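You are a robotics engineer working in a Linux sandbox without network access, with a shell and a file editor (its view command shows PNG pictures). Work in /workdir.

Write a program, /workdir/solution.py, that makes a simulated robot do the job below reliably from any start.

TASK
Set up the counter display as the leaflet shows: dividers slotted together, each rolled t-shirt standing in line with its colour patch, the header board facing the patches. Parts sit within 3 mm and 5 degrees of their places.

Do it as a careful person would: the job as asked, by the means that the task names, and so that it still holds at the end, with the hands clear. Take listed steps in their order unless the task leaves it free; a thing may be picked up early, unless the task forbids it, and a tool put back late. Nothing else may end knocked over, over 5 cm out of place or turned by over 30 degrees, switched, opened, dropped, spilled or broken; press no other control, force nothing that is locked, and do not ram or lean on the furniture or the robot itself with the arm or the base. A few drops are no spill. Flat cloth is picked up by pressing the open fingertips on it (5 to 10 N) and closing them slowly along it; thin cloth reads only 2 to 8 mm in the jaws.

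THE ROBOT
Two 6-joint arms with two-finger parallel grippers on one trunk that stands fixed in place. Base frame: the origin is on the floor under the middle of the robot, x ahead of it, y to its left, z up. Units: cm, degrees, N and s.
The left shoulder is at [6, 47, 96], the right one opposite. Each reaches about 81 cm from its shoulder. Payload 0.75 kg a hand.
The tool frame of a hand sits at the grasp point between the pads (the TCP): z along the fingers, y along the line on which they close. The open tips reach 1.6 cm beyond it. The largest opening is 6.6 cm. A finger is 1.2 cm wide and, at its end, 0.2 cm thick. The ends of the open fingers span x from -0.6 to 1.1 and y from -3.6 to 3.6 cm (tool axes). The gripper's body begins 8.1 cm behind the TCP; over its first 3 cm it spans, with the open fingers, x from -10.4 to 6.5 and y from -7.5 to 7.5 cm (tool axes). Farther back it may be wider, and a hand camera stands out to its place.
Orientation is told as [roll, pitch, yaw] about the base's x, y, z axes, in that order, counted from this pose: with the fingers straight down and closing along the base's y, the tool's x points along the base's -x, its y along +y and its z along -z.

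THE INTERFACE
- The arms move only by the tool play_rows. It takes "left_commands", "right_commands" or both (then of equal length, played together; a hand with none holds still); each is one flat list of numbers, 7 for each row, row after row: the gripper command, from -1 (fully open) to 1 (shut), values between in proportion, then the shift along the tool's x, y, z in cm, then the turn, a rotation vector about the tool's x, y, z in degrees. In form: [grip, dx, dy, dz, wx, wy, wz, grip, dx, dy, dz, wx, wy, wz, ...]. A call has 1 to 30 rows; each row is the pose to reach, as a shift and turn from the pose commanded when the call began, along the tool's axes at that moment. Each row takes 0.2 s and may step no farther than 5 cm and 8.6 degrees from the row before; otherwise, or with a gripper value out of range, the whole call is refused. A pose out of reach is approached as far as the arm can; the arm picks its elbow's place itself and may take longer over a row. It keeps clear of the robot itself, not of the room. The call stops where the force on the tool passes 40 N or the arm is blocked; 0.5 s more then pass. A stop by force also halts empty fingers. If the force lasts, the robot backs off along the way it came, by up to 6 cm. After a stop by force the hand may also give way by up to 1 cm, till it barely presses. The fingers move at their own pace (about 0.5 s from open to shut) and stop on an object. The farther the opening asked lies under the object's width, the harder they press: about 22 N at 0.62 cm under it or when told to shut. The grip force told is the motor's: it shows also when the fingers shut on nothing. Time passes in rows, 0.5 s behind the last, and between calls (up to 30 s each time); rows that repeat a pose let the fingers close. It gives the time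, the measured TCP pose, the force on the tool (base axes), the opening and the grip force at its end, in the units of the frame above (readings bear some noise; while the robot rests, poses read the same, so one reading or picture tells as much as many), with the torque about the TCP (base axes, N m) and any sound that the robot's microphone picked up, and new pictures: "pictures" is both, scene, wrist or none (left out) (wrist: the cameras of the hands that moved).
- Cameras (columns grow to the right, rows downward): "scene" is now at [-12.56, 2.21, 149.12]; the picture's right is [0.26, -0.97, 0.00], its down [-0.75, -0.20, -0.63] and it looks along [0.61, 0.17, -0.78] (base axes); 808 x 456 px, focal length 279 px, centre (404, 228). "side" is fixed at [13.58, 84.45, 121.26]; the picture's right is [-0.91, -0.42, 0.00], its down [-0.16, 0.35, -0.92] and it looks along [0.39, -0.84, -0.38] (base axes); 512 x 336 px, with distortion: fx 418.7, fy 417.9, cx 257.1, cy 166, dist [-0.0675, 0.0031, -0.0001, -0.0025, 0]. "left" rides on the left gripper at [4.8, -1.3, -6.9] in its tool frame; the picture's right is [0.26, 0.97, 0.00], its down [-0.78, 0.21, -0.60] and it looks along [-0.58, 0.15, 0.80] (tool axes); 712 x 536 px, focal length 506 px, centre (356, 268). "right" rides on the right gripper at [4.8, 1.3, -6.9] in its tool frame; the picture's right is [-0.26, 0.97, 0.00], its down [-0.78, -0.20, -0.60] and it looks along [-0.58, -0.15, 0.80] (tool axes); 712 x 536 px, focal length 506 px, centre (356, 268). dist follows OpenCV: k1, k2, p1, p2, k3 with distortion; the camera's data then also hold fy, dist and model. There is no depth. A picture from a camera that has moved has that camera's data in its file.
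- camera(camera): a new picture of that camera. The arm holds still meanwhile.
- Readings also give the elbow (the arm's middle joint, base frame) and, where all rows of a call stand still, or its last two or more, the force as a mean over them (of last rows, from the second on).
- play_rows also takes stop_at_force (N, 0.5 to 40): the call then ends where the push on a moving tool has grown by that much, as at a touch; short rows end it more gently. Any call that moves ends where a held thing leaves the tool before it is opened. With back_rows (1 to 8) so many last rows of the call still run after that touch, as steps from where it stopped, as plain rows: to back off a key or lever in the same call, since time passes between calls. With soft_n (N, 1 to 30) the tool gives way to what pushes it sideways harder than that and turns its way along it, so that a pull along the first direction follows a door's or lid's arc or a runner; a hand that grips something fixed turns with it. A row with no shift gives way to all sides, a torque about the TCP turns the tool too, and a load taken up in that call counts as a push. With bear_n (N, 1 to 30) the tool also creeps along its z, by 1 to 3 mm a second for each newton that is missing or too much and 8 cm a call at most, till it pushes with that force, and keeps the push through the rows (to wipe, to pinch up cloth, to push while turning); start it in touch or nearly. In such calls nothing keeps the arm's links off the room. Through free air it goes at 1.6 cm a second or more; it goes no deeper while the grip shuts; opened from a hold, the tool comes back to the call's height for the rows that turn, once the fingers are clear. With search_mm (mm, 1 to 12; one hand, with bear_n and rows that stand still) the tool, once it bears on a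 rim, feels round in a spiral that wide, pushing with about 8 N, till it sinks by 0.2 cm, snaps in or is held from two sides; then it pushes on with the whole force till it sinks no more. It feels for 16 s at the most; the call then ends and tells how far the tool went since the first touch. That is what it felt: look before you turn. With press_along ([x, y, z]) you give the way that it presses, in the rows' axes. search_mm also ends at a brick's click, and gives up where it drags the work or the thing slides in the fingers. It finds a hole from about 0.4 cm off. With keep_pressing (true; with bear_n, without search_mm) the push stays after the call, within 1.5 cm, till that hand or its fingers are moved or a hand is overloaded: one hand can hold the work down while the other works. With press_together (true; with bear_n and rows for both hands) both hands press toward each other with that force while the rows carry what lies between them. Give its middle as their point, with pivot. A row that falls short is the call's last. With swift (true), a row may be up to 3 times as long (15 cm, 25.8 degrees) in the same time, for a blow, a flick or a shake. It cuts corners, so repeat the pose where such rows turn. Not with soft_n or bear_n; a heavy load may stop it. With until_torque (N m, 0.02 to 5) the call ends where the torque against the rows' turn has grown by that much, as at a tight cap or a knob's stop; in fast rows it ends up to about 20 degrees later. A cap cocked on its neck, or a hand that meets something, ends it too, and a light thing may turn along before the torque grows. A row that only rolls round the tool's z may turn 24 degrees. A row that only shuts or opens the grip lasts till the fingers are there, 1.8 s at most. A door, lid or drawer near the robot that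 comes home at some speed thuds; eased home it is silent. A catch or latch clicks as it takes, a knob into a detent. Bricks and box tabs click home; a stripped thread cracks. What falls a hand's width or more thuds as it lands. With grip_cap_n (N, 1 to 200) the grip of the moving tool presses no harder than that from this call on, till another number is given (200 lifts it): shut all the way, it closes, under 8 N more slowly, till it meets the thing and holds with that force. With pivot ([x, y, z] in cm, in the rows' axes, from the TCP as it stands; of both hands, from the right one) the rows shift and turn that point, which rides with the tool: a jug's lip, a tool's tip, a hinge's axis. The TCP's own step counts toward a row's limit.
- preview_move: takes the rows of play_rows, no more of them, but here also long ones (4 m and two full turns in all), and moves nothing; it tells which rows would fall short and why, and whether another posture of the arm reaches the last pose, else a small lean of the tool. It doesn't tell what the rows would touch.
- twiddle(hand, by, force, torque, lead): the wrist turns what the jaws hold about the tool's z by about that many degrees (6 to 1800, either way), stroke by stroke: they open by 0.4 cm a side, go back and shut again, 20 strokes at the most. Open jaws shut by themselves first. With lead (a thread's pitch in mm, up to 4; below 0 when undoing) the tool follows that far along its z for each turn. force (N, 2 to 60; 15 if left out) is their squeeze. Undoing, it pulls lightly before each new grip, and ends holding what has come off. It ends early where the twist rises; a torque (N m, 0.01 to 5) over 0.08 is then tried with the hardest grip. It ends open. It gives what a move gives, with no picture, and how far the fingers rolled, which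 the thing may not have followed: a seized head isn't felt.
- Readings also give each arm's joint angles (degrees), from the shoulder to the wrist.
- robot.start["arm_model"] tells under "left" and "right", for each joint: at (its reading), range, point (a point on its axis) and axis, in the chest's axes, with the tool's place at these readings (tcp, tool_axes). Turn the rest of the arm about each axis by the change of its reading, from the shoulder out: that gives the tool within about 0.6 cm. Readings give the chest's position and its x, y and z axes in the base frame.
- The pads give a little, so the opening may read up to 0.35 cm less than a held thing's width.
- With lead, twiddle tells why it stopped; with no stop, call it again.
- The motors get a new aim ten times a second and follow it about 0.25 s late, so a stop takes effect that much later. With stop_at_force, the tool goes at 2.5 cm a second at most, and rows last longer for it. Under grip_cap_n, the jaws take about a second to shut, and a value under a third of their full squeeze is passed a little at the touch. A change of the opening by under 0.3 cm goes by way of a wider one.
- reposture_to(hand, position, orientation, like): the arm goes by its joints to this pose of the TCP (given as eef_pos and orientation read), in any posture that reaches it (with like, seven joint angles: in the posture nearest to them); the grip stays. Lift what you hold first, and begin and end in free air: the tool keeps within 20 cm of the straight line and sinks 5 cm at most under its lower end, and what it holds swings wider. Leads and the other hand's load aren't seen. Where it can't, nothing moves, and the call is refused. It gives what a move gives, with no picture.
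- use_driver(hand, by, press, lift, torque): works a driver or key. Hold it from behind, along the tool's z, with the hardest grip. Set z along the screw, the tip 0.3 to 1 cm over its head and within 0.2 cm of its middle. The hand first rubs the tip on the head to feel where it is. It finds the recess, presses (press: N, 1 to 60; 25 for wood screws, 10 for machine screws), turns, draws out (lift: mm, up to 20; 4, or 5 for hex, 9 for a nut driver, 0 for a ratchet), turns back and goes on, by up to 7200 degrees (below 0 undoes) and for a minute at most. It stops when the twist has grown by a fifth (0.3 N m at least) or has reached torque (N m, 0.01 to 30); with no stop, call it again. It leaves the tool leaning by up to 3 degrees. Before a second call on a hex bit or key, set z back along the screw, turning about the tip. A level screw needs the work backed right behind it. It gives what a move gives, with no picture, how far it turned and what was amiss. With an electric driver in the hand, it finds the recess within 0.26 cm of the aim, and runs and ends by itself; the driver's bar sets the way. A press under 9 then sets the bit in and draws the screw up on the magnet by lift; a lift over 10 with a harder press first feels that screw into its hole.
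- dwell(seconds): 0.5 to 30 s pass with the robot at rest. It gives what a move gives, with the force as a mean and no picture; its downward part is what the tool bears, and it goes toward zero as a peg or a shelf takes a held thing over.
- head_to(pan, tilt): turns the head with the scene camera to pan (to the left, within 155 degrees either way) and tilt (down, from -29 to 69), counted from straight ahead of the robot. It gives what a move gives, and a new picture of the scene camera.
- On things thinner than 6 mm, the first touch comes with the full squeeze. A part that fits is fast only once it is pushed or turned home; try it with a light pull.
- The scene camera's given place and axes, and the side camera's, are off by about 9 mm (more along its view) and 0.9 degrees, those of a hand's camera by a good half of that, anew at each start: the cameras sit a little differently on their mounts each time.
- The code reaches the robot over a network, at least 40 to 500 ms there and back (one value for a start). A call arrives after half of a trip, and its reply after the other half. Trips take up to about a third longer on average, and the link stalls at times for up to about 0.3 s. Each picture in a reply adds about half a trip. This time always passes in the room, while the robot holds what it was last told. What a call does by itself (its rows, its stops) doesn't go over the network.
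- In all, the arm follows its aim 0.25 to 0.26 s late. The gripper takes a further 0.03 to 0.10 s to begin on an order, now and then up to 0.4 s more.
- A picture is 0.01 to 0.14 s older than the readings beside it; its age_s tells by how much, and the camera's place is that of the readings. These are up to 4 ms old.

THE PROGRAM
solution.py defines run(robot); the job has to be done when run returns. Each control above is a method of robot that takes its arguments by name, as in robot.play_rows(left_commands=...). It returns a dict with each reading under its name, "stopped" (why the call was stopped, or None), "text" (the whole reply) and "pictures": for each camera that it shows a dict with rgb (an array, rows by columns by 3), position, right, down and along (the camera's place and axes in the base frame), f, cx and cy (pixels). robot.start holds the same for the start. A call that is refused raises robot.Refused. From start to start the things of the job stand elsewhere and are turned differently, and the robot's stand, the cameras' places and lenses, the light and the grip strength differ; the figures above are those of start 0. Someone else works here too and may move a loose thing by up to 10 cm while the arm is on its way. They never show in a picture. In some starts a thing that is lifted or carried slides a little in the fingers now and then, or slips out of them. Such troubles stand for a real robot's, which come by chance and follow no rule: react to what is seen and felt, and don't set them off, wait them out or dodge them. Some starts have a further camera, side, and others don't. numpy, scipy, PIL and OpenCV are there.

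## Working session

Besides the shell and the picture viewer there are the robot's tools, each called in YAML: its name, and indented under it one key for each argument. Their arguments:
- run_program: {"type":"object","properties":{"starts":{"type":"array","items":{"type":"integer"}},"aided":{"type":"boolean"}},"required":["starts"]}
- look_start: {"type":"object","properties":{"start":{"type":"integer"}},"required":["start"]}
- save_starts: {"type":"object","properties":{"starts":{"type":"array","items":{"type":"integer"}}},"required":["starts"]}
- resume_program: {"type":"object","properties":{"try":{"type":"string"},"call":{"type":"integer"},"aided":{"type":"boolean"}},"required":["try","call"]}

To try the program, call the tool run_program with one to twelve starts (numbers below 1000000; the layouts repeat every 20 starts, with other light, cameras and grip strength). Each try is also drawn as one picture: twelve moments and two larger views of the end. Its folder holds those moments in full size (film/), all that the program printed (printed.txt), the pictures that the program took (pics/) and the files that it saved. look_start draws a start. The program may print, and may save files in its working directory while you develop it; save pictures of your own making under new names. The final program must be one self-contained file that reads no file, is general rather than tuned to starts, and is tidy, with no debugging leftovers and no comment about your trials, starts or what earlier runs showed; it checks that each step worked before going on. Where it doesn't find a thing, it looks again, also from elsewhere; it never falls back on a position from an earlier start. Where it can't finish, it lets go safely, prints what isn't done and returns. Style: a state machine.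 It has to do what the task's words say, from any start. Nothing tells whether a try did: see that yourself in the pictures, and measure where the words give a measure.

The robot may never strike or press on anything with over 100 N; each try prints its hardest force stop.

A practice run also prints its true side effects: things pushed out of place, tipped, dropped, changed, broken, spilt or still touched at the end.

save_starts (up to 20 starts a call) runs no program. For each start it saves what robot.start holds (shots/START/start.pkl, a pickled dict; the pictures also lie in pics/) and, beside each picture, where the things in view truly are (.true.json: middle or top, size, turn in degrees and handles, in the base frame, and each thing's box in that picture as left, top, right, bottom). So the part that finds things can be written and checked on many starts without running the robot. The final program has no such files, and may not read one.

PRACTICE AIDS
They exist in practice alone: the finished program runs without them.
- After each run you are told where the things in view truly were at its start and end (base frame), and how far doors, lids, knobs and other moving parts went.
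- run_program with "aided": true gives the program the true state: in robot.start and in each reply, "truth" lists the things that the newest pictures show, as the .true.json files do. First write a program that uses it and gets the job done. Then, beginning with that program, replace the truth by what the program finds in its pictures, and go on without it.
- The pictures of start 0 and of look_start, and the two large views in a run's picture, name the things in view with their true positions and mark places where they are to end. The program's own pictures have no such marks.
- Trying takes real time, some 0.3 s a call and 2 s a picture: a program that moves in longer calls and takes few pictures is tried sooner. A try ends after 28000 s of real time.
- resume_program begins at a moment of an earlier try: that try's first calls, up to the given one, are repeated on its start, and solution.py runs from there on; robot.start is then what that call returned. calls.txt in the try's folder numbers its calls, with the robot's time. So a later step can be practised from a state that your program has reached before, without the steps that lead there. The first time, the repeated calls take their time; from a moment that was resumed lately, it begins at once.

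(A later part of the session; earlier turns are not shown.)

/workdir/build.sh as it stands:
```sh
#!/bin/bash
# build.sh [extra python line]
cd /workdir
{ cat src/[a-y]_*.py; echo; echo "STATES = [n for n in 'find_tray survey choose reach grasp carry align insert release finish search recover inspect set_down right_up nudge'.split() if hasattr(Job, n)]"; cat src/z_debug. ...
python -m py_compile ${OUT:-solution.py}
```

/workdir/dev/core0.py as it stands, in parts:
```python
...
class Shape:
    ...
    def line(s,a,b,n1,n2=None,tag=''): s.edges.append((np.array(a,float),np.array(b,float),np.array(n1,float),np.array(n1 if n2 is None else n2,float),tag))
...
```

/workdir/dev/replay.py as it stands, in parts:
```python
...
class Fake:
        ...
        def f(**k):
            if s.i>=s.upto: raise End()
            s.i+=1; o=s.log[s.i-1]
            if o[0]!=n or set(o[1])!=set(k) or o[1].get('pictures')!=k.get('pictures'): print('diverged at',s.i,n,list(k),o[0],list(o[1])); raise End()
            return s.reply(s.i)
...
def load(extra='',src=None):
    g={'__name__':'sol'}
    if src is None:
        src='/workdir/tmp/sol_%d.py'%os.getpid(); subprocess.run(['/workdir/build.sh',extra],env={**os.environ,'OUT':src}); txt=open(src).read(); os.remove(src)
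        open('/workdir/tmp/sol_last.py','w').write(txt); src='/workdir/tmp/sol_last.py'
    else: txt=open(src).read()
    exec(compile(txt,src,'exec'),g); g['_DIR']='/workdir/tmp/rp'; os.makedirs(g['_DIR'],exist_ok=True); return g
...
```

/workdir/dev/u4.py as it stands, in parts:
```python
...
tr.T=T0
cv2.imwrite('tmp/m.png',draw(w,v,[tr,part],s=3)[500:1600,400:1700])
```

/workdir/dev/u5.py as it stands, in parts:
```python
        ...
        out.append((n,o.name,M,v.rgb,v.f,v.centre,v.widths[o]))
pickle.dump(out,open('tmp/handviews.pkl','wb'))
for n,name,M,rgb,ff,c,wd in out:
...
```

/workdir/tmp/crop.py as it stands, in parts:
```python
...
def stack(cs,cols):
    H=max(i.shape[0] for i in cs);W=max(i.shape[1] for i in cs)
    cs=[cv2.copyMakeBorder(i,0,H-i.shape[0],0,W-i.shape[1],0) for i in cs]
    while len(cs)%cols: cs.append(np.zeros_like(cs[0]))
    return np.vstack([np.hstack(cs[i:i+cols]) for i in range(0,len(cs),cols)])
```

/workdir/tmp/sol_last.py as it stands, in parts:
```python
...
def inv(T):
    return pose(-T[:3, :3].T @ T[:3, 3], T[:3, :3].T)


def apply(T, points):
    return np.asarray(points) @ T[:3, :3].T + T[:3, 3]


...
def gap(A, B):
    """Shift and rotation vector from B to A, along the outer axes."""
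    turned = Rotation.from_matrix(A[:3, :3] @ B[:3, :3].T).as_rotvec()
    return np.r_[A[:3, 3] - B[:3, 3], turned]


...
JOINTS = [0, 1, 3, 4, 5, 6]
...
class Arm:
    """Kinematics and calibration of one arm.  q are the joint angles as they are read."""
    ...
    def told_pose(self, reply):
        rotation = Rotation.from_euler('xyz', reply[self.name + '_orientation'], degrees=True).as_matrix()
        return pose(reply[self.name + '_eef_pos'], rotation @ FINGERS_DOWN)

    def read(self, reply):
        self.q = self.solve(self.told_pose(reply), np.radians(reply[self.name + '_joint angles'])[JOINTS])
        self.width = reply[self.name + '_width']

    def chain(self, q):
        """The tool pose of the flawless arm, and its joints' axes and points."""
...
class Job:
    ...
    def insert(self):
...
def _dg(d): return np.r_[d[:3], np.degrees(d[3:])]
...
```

```bash
cd /workdir && cat > dev/u6.py <<'E'
import sys; sys.path.insert(0,'/workdir/dev')
from replay import *
g=load(); f=Fake('runs/007_start0',59)
D=g['Driver']; ld=D.lead; mv=D.move; H=[]
def lead(self,q,h): H.append((q,h)); return ld(self,q,h)
def move(self,*a,**k):
    q0=self.arm.q; r=mv(self,*a,**k); q,h=H[-2]
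    e=np.degrees(self.arm.q-q)
    print('%3d'%f.i,self.arm.name[0],'dq',' '.join('%6.2f'%x for x in np.clip(np.degrees(q-q0),-9,9)),' h',' '.join('%4.1f'%x for x in h),' err-bias',' '.join('%5.2f'%x for x in e-np.degrees(self.bias)),' err',' '.join('%5.2f'%x for x in e))
    return r
D.lead=lead; D.move=move
try: g['run'](f)
except End: pass
E
python dev/u6.py
```

```text
  4 l dq   3.31  -9.00   9.00  -4.97  -9.00  -9.00  h  1.0  1.0  1.0 -1.0 -1.0  1.0  err-bias  0.22 -0.13  0.14 -0.17 -0.18  0.11  err  0.22 -0.13  0.14 -0.17 -0.18  0.11
  5 r dq  -3.77  -9.00   9.00  -4.14  -9.00  -9.00  h -1.0  1.0  1.0 -1.0 -1.0  1.0  err-bias -0.11 -0.07 -0.00 -0.15  0.30  0.20  err -0.11 -0.07 -0.00 -0.15  0.30  0.20
  6 l dq  -0.17   0.13  -0.16   0.18   0.32  -0.07  h -1.0  1.0 -1.0  1.0  1.0 -1.0  err-bias  0.16 -0.12  0.14 -0.17 -0.30  0.05  err  0.16 -0.12  0.14 -0.17 -0.30  0.05
  7 l dq  -9.00   9.00  -9.00   6.48   9.00  -9.00  h -1.0 -1.0  1.0 -1.0 -1.0 -1.0  err-bias  0.08 -0.26 -0.14 -0.15  0.19 -0.12  err  0.08 -0.26 -0.14 -0.15  0.19 -0.12
  8 l dq   9.00  -3.05   9.00  -9.00  -9.00   9.00  h  1.0  1.0  1.0 -1.0 -1.0  1.0  err-bias  0.03 -0.09  0.50 -0.03 -0.11  0.14  err  0.03 -0.09  0.50 -0.03 -0.11  0.14
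  9 l dq  -9.00  -9.00   9.00   9.00   6.47  -9.00  h -1.0  1.0 -1.0  1.0  1.0 -1.0  err-bias  0.00 -0.27  0.33 -0.10  0.12  0.03  err  0.00 -0.27  0.33 -0.10  0.12  0.03
 11 l dq   9.00   6.00  -9.00  -9.00   9.00   9.00  h  1.0  1.0 -1.0 -1.0  1.0  1.0  err-bias -0.09 -0.02 -0.22  0.14  0.43  0.09  err -0.09 -0.02 -0.22  0.14  0.43  0.09
 12 l dq  -9.00  -9.00   9.00   1.24  -9.00  -9.00  h -1.0  1.0  1.0  1.0 -1.0 -1.0  err-bias -0.21 -0.08  0.12  0.06  0.02 -0.31  err -0.21 -0.08  0.12  0.06  0.02 -0.31
 13 l dq   9.00   9.00  -9.00  -2.09   9.00   9.00  h  1.0  1.0 -1.0  1.0  1.0  1.0  err-bias -0.02  0.15 -0.19  0.02  0.40  0.16  err -0.02  0.15 -0.19  0.02  0.40  0.16
 14 l dq   9.00  -9.00   9.00  -9.00  -9.00   9.00  h  1.0  1.0  1.0 -1.0 -1.0  1.0  err-bias  0.11  0.21 -0.06  0.04 -0.08 -0.15  err  0.11  0.21 -0.06  0.04 -0.08 -0.15
 15 l dq   9.00  -9.00   9.00   5.12  -9.00  -9.00  h  1.0 -1.0  1.0  1.0 -1.0 -1.0  err-bias -0.04 -0.14  0.24  0.04 -0.48 -0.17  err -0.04 -0.14  0.24  0.04 -0.48 -0.17
 16 r dq   0.10   0.89  -1.62   0.06   0.92  -0.04  h  1.0  1.0 -1.0  1.0  1.0 -1.0  err-bias -0.05 -0.13  0.26 -0.15 -0.11 -0.08  err -0.05 -0.13  0.26 -0.15 -0.11 -0.08
 17 r dq  -9.00   9.00  -9.00   7.27   9.00  -9.00  h -0.3  1.0 -1.0 -1.0 -1.0 -1.0  err-bias  0.10  0.81 -1.15  0.10  0.33  0.11  err  0.10  0.81 -1.15  0.10  0.33  0.11
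 18 r dq   8.61  -9.00   9.00  -1.64  -9.00   9.00  h  1.0  1.0  1.0 -0.8 -1.0  0.5  err-bias -0.05  0.26 -0.43 -0.08  0.35 -0.02  err -0.05  0.26 -0.43 -0.08  0.35 -0.02
 19 r dq  -9.00  -9.00   9.00   9.00  -4.93  -9.00  h -1.0 -1.0  1.0  1.0  1.0 -1.0  err-bias  0.03 -0.20  0.47  0.05 -0.31 -0.21  err  0.03 -0.20  0.47  0.05 -0.31 -0.21
 20 r dq   9.00   9.00  -9.00  -9.00   9.00   9.00  h  1.0  1.0 -1.0  1.0  1.0  1.0  err-bias -0.08  0.31  0.70  0.02 -0.75 -0.31  err -0.08  0.31  0.70  0.02 -0.75 -0.31
 21 r dq  -9.00  -9.00   9.00   2.02  -9.00  -9.00  h -1.0  0.6  1.0  1.0 -1.0 -1.0  err-bias -0.00 -0.05  0.25  0.06 -0.04 -0.14  err -0.00 -0.05  0.25  0.06 -0.04 -0.14
 22 r dq   9.00   9.00  -9.00  -2.73   9.00   9.00  h  1.0  1.0 -1.0  1.0  1.0  1.0  err-bias -0.10  0.19 -0.15 -0.02  0.10  0.08  err -0.10  0.19 -0.15 -0.02  0.10  0.08
 23 r dq   9.00  -9.00   9.00  -9.00  -9.00   9.00  h  0.4  1.0  1.0 -1.0 -1.0  1.0  err-bias  0.07  0.09 -0.11 -0.17 -0.09  0.01  err  0.07  0.09 -0.11 -0.17 -0.09  0.01
 24 r dq   6.34  -8.62   9.00   7.59  -9.00  -9.00  h  1.0 -1.0  1.0  1.0 -1.0 -1.0  err-bias -0.03  0.09 -0.08 -0.10  0.02 -0.05  err -0.03  0.09 -0.08 -0.10  0.02 -0.05
 25 l dq  -9.00   9.00  -4.18   9.00   7.33  -9.00  h -1.0  1.0  1.0  1.0 -1.0 -1.0  err-bias -0.04 -0.05  0.02  0.03 -0.00 -0.10  err -0.04 -0.05  0.02  0.03 -0.00 -0.10
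 26 l dq   6.96   8.85   1.99   7.93  -9.00  -5.03  h  1.0  1.0  1.0  1.0 -1.0 -1.0  err-bias  0.04 -0.14  0.10  0.12  0.02 -0.04  err  0.04 -0.14  0.10  0.12  0.02 -0.04
 28 l dq  -0.07  -3.78  -0.50  -2.45   2.99   3.86  h -1.0 -1.0 -1.0 -1.0  1.0  1.0  err-bias  0.02  0.30 -0.10  0.11  0.22 -0.15  err  0.02  0.30 -0.10  0.11  0.22 -0.15
 29 l dq   9.00   9.00  -9.00  -9.00   9.00   9.00  h  1.0  1.0 -1.0 -1.0  1.0  1.0  err-bias  0.03 -0.11  0.37 -0.16  0.02  0.15  err  0.03 -0.11  0.37 -0.16  0.02  0.15
 32 l dq   0.01   0.52   0.03   0.02  -0.55  -0.57  h  0.4  1.0  0.7  0.4 -1.0 -1.0  err-bias  0.02  0.36 -0.02  0.01  0.40  0.15  err  0.02  0.36 -0.02  0.01  0.40  0.15
 33 l dq  -0.02  -0.36   0.02  -0.01  -0.40  -0.15  h -0.5 -1.0  0.4 -0.2 -1.0 -1.0  err-bias  0.02  0.05  0.05 -0.08  0.17  0.15  err  0.00 -0.24  0.06 -0.09 -0.15  0.03
 34 l dq  -0.00   0.24  -0.06   0.09   0.15  -0.03  h -0.1  1.0 -1.0  1.0  1.0 -0.7  err-bias  0.04  0.03  0.09  0.24  0.18 -0.16  err  0.02 -0.07  0.05  0.30 -0.02 -0.30
 35 l dq  -0.02   0.07  -0.05  -0.30   0.02   0.30  h -0.4  1.0 -1.0 -1.0  0.5  1.0  err-bias  0.01  0.07  0.23 -0.04 -0.24  0.04  err -0.02  0.03  0.15 -0.22 -0.43  0.14
 36 l dq   0.02   1.02   0.97   0.86  -1.38  -1.49  h  0.5  1.0  1.0  1.0 -1.0 -1.0  err-bias  0.06  0.09  0.32  0.02  0.03 -0.10  err  0.03  0.05  0.24 -0.16 -0.16 -0.00
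 37 l dq  -0.03   1.14   0.61   0.82  -1.53  -1.32  h -0.6  1.0  1.0  1.0 -1.0 -1.0  err-bias  0.07  0.29 -0.43 -0.18  0.44  0.17  err  0.03  0.25 -0.51 -0.36  0.25  0.27
 38 l dq  -0.03   1.07   1.10   1.03  -1.83  -1.56  h -0.8  1.0  1.0  1.0 -1.0 -1.0  err-bias  0.04 -0.01  0.25  0.04  0.07 -0.08  err  0.01 -0.05  0.17 -0.14 -0.12  0.02
 39 l dq  -0.01   1.50   0.17   0.82  -1.35  -1.26  h -0.2  1.0  1.0  1.0 -1.0 -1.0  err-bias  0.09 -0.03  0.15 -0.05  0.05  0.22  err  0.06 -0.08  0.07 -0.23 -0.14  0.32
 41 l dq  -1.74  -5.23   4.56   0.04   1.51  -1.13  h -1.0 -1.0  1.0  0.4  1.0 -1.0  err-bias -0.04  0.20 -0.51 -0.17  0.52  0.08  err -0.04  0.20 -0.51 -0.17  0.52  0.08
 42 l dq  -2.86  -7.04   4.47  -0.43   3.67  -0.86  h -1.0 -1.0  1.0 -1.0  1.0 -1.0  err-bias -0.03 -0.02  0.03  0.13 -0.34 -0.29  err -0.03 -0.02  0.03  0.13 -0.34 -0.29
 44 l dq  -9.00   5.47  -0.49   8.35   9.00  -9.00  h -1.0  1.0  1.0  1.0 -1.0 -1.0  err-bias  0.04 -0.11  0.05  0.06  0.28  0.08  err  0.04 -0.11  0.05  0.06  0.28  0.08
 45 l dq   5.83   3.58   4.99   2.94  -9.00  -2.33  h  1.0  1.0  1.0  1.0 -1.0 -1.0  err-bias -0.02 -0.28  0.36 -0.07  0.12 -0.04  err -0.02 -0.28  0.36 -0.07  0.12 -0.04
 46 l dq   0.02   0.28  -0.36   0.07  -0.12   0.04  h  0.6  1.0 -1.0  1.0 -1.0  1.0  err-bias -0.03 -0.01  0.03 -0.04  0.08  0.15  err -0.01  0.21 -0.26  0.02 -0.01  0.18
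 48 l dq  -0.00  -3.06   0.09  -0.53   2.22   1.99  h -0.0 -1.0 -0.0 -1.0  1.0  1.0  err-bias -0.01  0.30 -0.10 -0.05  0.04  0.41  err  0.01  0.52 -0.38  0.01 -0.05  0.44
 49 l dq   9.00  -9.00   9.00   8.74  -9.00   9.00  h  1.0  1.0  1.0  1.0 -1.0 -1.0  err-bias  0.02 -0.07  0.08 -0.42  0.11  0.47  err  0.03  0.15 -0.21 -0.36  0.01  0.50
 52 l dq  -0.11   0.56   0.46   0.97  -0.40  -1.73  h -1.0  1.0  1.0  1.0 -1.0 -1.0  err-bias  0.11  0.12 -0.14 -0.03  0.02  0.06  err  0.13  0.34 -0.43  0.03 -0.08  0.09
 53 l dq  -0.13  -0.34   0.43  -0.03   0.08  -0.09  h -1.0 -1.0  1.0 -0.8  1.0 -1.0  err-bias  0.15 -0.10  0.20 -0.16 -0.03  0.06  err  0.07 -0.15  0.25 -0.12 -0.06  0.02
 54 l dq  -0.07   0.15  -0.25   0.12   0.06  -0.02  h -1.0  1.0 -1.0  1.0  1.0 -0.5  err-bias  0.10  0.06 -0.12 -0.27 -0.00  0.30  err -0.04  0.13 -0.26 -0.14  0.01  0.25
 55 l dq   0.04  -0.13   0.26   0.14  -0.01  -0.25  h  1.0 -1.0  1.0  1.0 -0.3 -1.0  err-bias  0.11 -0.10  0.04 -0.12  0.28 -0.12  err -0.00 -0.14  0.10  0.12  0.28 -0.38
 56 l dq   0.01   1.81   0.37   1.39  -1.48  -1.96  h  0.1  1.0  1.0  1.0 -1.0 -1.0  err-bias  0.09 -0.05 -0.00  0.20 -0.02 -0.29  err -0.01 -0.09  0.06  0.44 -0.01 -0.55
 57 l dq   0.02   1.85   0.24   1.11  -1.10  -1.79  h  0.4  1.0  1.0  1.0 -1.0 -1.0  err-bias -0.10 -0.15  0.01 -0.49  0.32  0.35  err -0.21 -0.19  0.08 -0.24  0.33  0.09
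 58 l dq   0.21   2.04   0.06   1.82  -1.35  -2.42  h  1.0  1.0  0.9  1.0 -1.0 -1.0  err-bias -0.07 -0.28  0.13 -0.08  0.24  0.16  err -0.18 -0.32  0.20  0.16  0.24 -0.10
 59 l dq   0.19   2.26  -0.23   1.43  -1.17  -2.20  h  1.0  1.0 -1.0  1.0 -1.0 -1.0  err-bias -0.31 -1.41 -0.05 -0.13  1.39  0.38  err -0.42 -1.45  0.01  0.11  1.40  0.12
```

```bash
cd /workdir && cat > dev/u7.py <<'E'
import sys; sys.path.insert(0,'/workdir/dev')
from replay import *
g=load(); globals().update({k:v for k,v in g.items() if not k.startswith('__')})
s,L=pickle.load(open('runs/007_start0/log.pkl','rb'))
a=Arm('left',s)
print(s['arm_model']['left'])
for i in list(range(1,16))+list(range(25,60)):
    r=L[i-1][2]; a.read(r); qr=np.array(r['left_joint angles'])[JOINTS]
    print(i,qr,np.degrees(a.q)-qr,_dg(gap(a.told_pose(r),a.chain(np.radians(qr))[0])))
E
python dev/u7.py
```

```text
{'at': [50.42, 9.01, 0.0, 79.26, 0.07, 93.05, 50.18], 'range': [[-175.0, 175.0], [-104.0, 70.0], [0.0, 0.0], [2.0, 178.0], [-175.0, 175.0], [-105.0, 126.0], [-175.0, 175.0]], 'point': [[6.0, 47.0, -4.8], [6.0, 47.0, 0.0], [6.0, 47.0, 0.0], [12.74, 38.84, 28.7], [25.48, 23.44, 29.3], [31.85, 15.73, 29.6], [31.68, 15.91, 19.13]], 'axis': [[0.0, 0.0, -1.0], [0.7708, 0.6371, 0.0], [0.0, 0.0, 0.0], [0.7708, 0.6371, 0.0], [-0.6368, 0.7704, -0.0301], [0.7708, 0.6371, -0.0012], [0.0156, -0.017, 0.9997]], 'slides': [False, False, False, False, False, False, False], 'tcp': [31.54, 16.07, 9.63], 'tool_axes': [[-0.9999, 0.0034, 0.0149], [0.0036, 0.9999, 0.017], [-0.0148, 0.017, -0.9997]]}
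1 [50.4  9.  79.3  0.2 93.1 50.2] [-0.01 -0.01 -0.03 -0.03  0.08 -0.05] [ 0.    0.02  0.02  0.05 -0.   -0.04]
2 [50.4  9.  79.3  0.2 93.1 50.2] [-0.01 -0.01 -0.05 -0.03  0.1  -0.05] [ 0.    0.02  0.03  0.05 -0.   -0.04]
3 [50.4  9.  79.3  0.2 93.1 50.2] [-0.01 -0.01 -0.05 -0.03  0.1  -0.05] [ 0.    0.02  0.03  0.05 -0.   -0.04]
4 [ 53.9 -14.7 117.3  -4.9  52.6  11.2] [ 0.01 -0.04  0.06 -0.08  0.02  0.05] [-0.01  0.04 -0.02  0.07 -0.03  0.02]
5 [ 53.9 -14.7 117.4  -5.   52.5  11.3] [-0.03 -0.03 -0.02  0.01 -0.01 -0.08] [ 0.02  0.    0.03 -0.03 -0.05 -0.04]
6 [ 53.9 -14.7 117.4  -5.   52.5  11.3] [-0.05 -0.02 -0.05  0.02  0.01 -0.11] [ 0.03  0.    0.04 -0.03 -0.05 -0.04]
7 [ 41.2  35.1  48.5   1.3  94.7 -30. ] [-0.02 -0.07  0.12  0.05 -0.07 -0.04] [-0.01  0.01  0.   -0.05  0.02 -0.02]
8 [ 63.2  32.   61.6 -19.1  81.7  48.7] [ 0.01 -0.11  0.13 -0.02 -0.05  0.04] [-0.02  0.02  0.03 -0.03 -0.03  0.01]
9 [  7.5  18.8  77.9  22.8  88.2 -76.8] [ 0.01  0.03  0.05 -0.08  0.05 -0.03] [-0.03  0.02 -0.06  0.09  0.1  -0.07]
10 [  7.5  19.7  58.1  23.7 105.9 -69.4] [-0.    0.01  0.03  0.01  0.02 -0.04] [-0.01  0.   -0.02 -0.    0.04 -0.04]
11 [ 41.7  24.9  46.3   3.4 113.8  24.8] [-0.05 -0.09  0.14  0.04 -0.09 -0.1 ] [ 0.01  0.03  0.   -0.06  0.01 -0.06]
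12 [  5.8  -5.3  99.    4.8  83.6 -52.5] [-0.06  0.04 -0.01 -0.05  0.02 -0.06] [ 0.01  0.05 -0.02  0.06  0.04 -0.  ]
13 [ 25.   11.9  69.2   2.7 107.5  12.8] [-0.04 -0.02 -0.1  -0.03  0.11 -0.11] [ 0.    0.04  0.06  0.   -0.02 -0.07]
14 [43.7  1.  96.1 -9.7 77.6 62.5] [-0.06  0.01  0.05  0.06 -0.02 -0.06] [-0.    0.02 -0.04  0.    0.08 -0.  ]
15 [ 53.6 -14.3 115.8  -4.6  53.9  13. ] [-0.05 -0.06  0.09  0.12  0.02 -0.18] [-0.04  0.04 -0.03  0.03  0.07 -0.09]
25 [  -5.6   18.3  111.8   41.6   61.2 -119.4] [-0.02 -0.02 -0.01  0.    0.02  0.01] [ 0.    0.01  0.02 -0.01 -0.    0.02]
26 [   1.4   27.   113.9   49.7   50.1 -124.4] [-0.03 -0.   -0.02 -0.04  0.1  -0.06] [-0.02  0.01  0.01 -0.03  0.01 -0.1 ]
27 [   1.4   27.   113.9   49.4   50.2 -124.2] [ 0.01 -0.06  0.01  0.01 -0.08  0.03] [ 0.03  0.    0.03  0.04 -0.09  0.06]
28 [   1.4   23.5  113.3   47.1   53.2 -120.4] [-0.04 -0.04  0.01 -0.04  0.13 -0.06] [-0.03  0.02  0.03 -0.04  0.03 -0.1 ]
29 [ 31.9  51.4  49.5  33.9  63.6 -68.7] [-0.05 -0.07  0.03 -0.04  0.   -0.03] [ 0.04  0.06  0.04  0.02 -0.06  0.02]
30 [ 31.9  51.4  49.5  33.9  63.6 -68.7] [-0.05 -0.07  0.03 -0.05  0.01 -0.02] [ 0.04  0.06  0.05  0.02 -0.06  0.02]
31 [ 31.9  51.4  49.5  33.9  63.6 -68.7] [-0.08 -0.06 -0.02  0.05  0.02 -0.07] [ 0.06  0.05  0.08 -0.08 -0.06  0.02]
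32 [ 31.9  52.2  49.6  34.   63.4 -69.2] [-0.05  0.03 -0.11 -0.02  0.07  0.  ] [ 0.05  0.03  0.03 -0.   -0.02  0.01]
33 [ 31.9  51.6  49.7  33.9  62.8 -69.4] [-0.06  0.03 -0.13 -0.02  0.12  0.08] [0.05 0.04 0.04 0.   0.04 0.06]
34 [ 31.9  51.9  49.4  34.2  63.2 -69.6] [-0.05 -0.1   0.16  0.08 -0.15 -0.05] [ 0.04  0.03  0.04 -0.09 -0.06  0.11]
35 [ 31.8  52.   49.4  33.7  62.8 -69.1] [ 0.02 -0.11  0.26  0.05 -0.16 -0.11] [-0.04  0.   -0.02 -0.02 -0.03 -0.  ]
36 [ 31.9  53.   50.8  34.4  61.1 -70.7] [-0.03 -0.04  0.07  0.06 -0.   -0.  ] [ 0.    0.02  0.01 -0.03  0.05  0.05]
37 [ 31.9  54.3  51.   34.9  59.8 -71.8] [-0.02  0.05 -0.03  0.02  0.02  0.06] [ 0.01  0.02 -0.04  0.    0.08  0.06]
38 [ 31.9  55.4  52.1  35.7  58.  -73.2] [-0.04 -0.03  0.14  0.12 -0.12 -0.08] [ 0.01  0.03 -0.03 -0.07  0.02  0.08]
39 [ 31.9  56.8  52.5  36.4  56.3 -74.2] [ 0.01 -0.   -0.02  0.01  0.09 -0.02] [-0.03 -0.    0.01  0.01  0.05 -0.07]
40 [ 31.9  56.8  52.4  36.5  56.3 -74.4] [-0.   -0.02  0.1  -0.   -0.01 -0.04] [-0.03  0.02 -0.04  0.04  0.04 -0.03]
41 [ 30.1  51.8  56.5  36.4  58.3 -75.5] [ 0.02 -0.05  0.05 -0.03  0.01  0.01] [-0.03 -0.    0.02  0.03  0.   -0.03]
42 [ 27.3  44.7  61.1  36.   61.5 -76.5] [-0.07 -0.01 -0.04  0.07  0.14 -0.14] [ 0.01  0.04  0.04 -0.05  0.02 -0.1 ]
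43 [ 27.3  44.7  61.1  36.   61.5 -76.5] [-0.07 -0.01 -0.04  0.07  0.14 -0.14] [ 0.01  0.04  0.04 -0.05  0.02 -0.1 ]
44 [ -13.9   50.1   60.6   44.4   85.1 -114.3] [ 0.01 -0.05  0.02  0.08  0.02  0.03] [ 0.01 -0.03  0.06 -0.07 -0.01  0.03]
45 [  -8.    53.4   66.    47.4   75.1 -116.6] [-0.09 -0.05 -0.03 -0.06  0.07 -0.03] [ 0.01  0.09  0.05  0.03 -0.05 -0.01]
46 [  -8.    53.8   65.4   47.5   74.9 -116.4] [-0.07  0.04 -0.05 -0.07  0.14 -0.01] [-0.03  0.07 -0.01 -0.    0.07 -0.06]
47 [  -8.    53.8   65.5   47.4   74.9 -116.4] [-0.06 -0.09  0.09  0.   -0.06 -0.  ] [ 0.    0.06  0.03  0.02 -0.04  0.09]
48 [  -8.    51.1   65.4   46.9   76.9 -114. ] [-0.05  0.07 -0.11 -0.02  0.11  0.03] [ 0.01  0.04 -0.01 -0.02  0.05 -0.01]
49 [ 26.8  35.   85.3  55.3  51.  -95.4] [-0.06  0.03 -0.   -0.04  0.07 -0.01] [ 0.01  0.05 -0.04  0.04  0.05 -0.02]
50 [ 26.8  35.   85.3  55.3  51.1 -95.4] [-0.05  0.03 -0.02 -0.05 -0.02  0.02] [ 0.04  0.04 -0.03  0.05 -0.02  0.05]
51 [ 26.8  35.1  85.2  55.3  51.1 -95.4] [-0.04 -0.08  0.03 -0.09 -0.02  0.01] [ 0.03  0.05  0.04  0.05 -0.09  0.02]
52 [ 26.8  36.   85.2  56.2  50.6 -97. ] [-0.03 -0.07  0.05  0.01  0.   -0.03] [ 0.    0.03  0.04 -0.01 -0.03  0.01]
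53 [ 26.8  35.5  85.9  56.   50.6 -97. ] [-0.09 -0.07  0.04  0.06  0.02 -0.09] [ 0.04  0.06  0.05 -0.06 -0.06  0.04]
54 [ 26.7  35.7  85.4  56.   50.6 -96.8] [-0.1   0.02  0.02  0.04  0.1  -0.07] [ 0.02  0.07 -0.02 -0.02  0.06  0.  ]
55 [ 26.7  35.5  85.8  56.3  50.9 -97.4] [-0.06 -0.05 -0.02  0.    0.07 -0.09] [ 0.03  0.03  0.06 -0.04 -0.08 -0.05]
56 [  26.7   37.2   86.2   58.2   49.4 -100. ] [-0.07 -0.03  0.01 -0.06  0.07  0.  ] [ 0.01  0.06  0.01  0.03  0.01 -0.01]
57 [  26.5   38.9   86.5   59.1   48.7 -101.7] [-0.06 -0.06  0.03 -0.1   0.    0.01] [ 0.03  0.06  0.02  0.06 -0.05  0.01]
58 [  26.5   40.6   86.7   61.    47.6 -104.1] [-0.03 -0.04  0.09 -0.01 -0.01 -0.1 ] [-0.02  0.04 -0.01  0.03 -0.04 -0.05]
59 [  26.2   41.4   86.6   62.6   47.7 -106.3] [ 0.04 -0.04 -0.03 -0.07  0.12  0.02] [-0.05 -0.03  0.04 -0.01  0.01 -0.15]
```

```bash
cd /workdir && cat > dev/u8.py <<'E'
import sys; sys.path.insert(0,'/workdir/dev')
from replay import *
g=load(); globals().update({k:v for k,v in g.items() if not k.startswith('__')})
H={h[0]:h for h in pickle.load(open('tmp/handviews.pkl','rb'))}
rows=[]
for n in (30,43,50):
    _,name,M,rgb,f,c,wd=H[n]; ims=[]
    for y in (-7.5,7.5):
        S=36; xs=np.arange(-7,9,1/S); zs=np.arange(-15,-2,1/S)
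        P=np.stack(np.broadcast_arrays(xs[None,:],y,zs[:,None]),-1)
        l=apply(inv(M),P); u=(l[...,:2]/l[...,2:]*f+c).astype(np.float32)
        im=cv2.remap((255*(rgb[:,:,::-1]/255.)**.5).astype(np.uint8),u,None,cv2.INTER_CUBIC)
        for x in range(-6,9,2): cv2.line(im,(int((x+7)*S),0),(int((x+7)*S),999),(0,0,255),1); cv2.putText(im,str(x),(int((x+7)*S)+2,12),0,.45,(0,0,255))
        for z in range(-14,-2,2): cv2.line(im,(0,int((z+15)*S)),(999,int((z+15)*S)),(255,0,0),1); cv2.putText(im,str(z),(2,int((z+15)*S)-2),0,.45,(255,0,0))
        ims.append(im)
    rows.append(np.hstack(ims))
cv2.imwrite('tmp/m.png',np.vstack(rows))
E
python dev/u8.py
```

```text
(no output)
```

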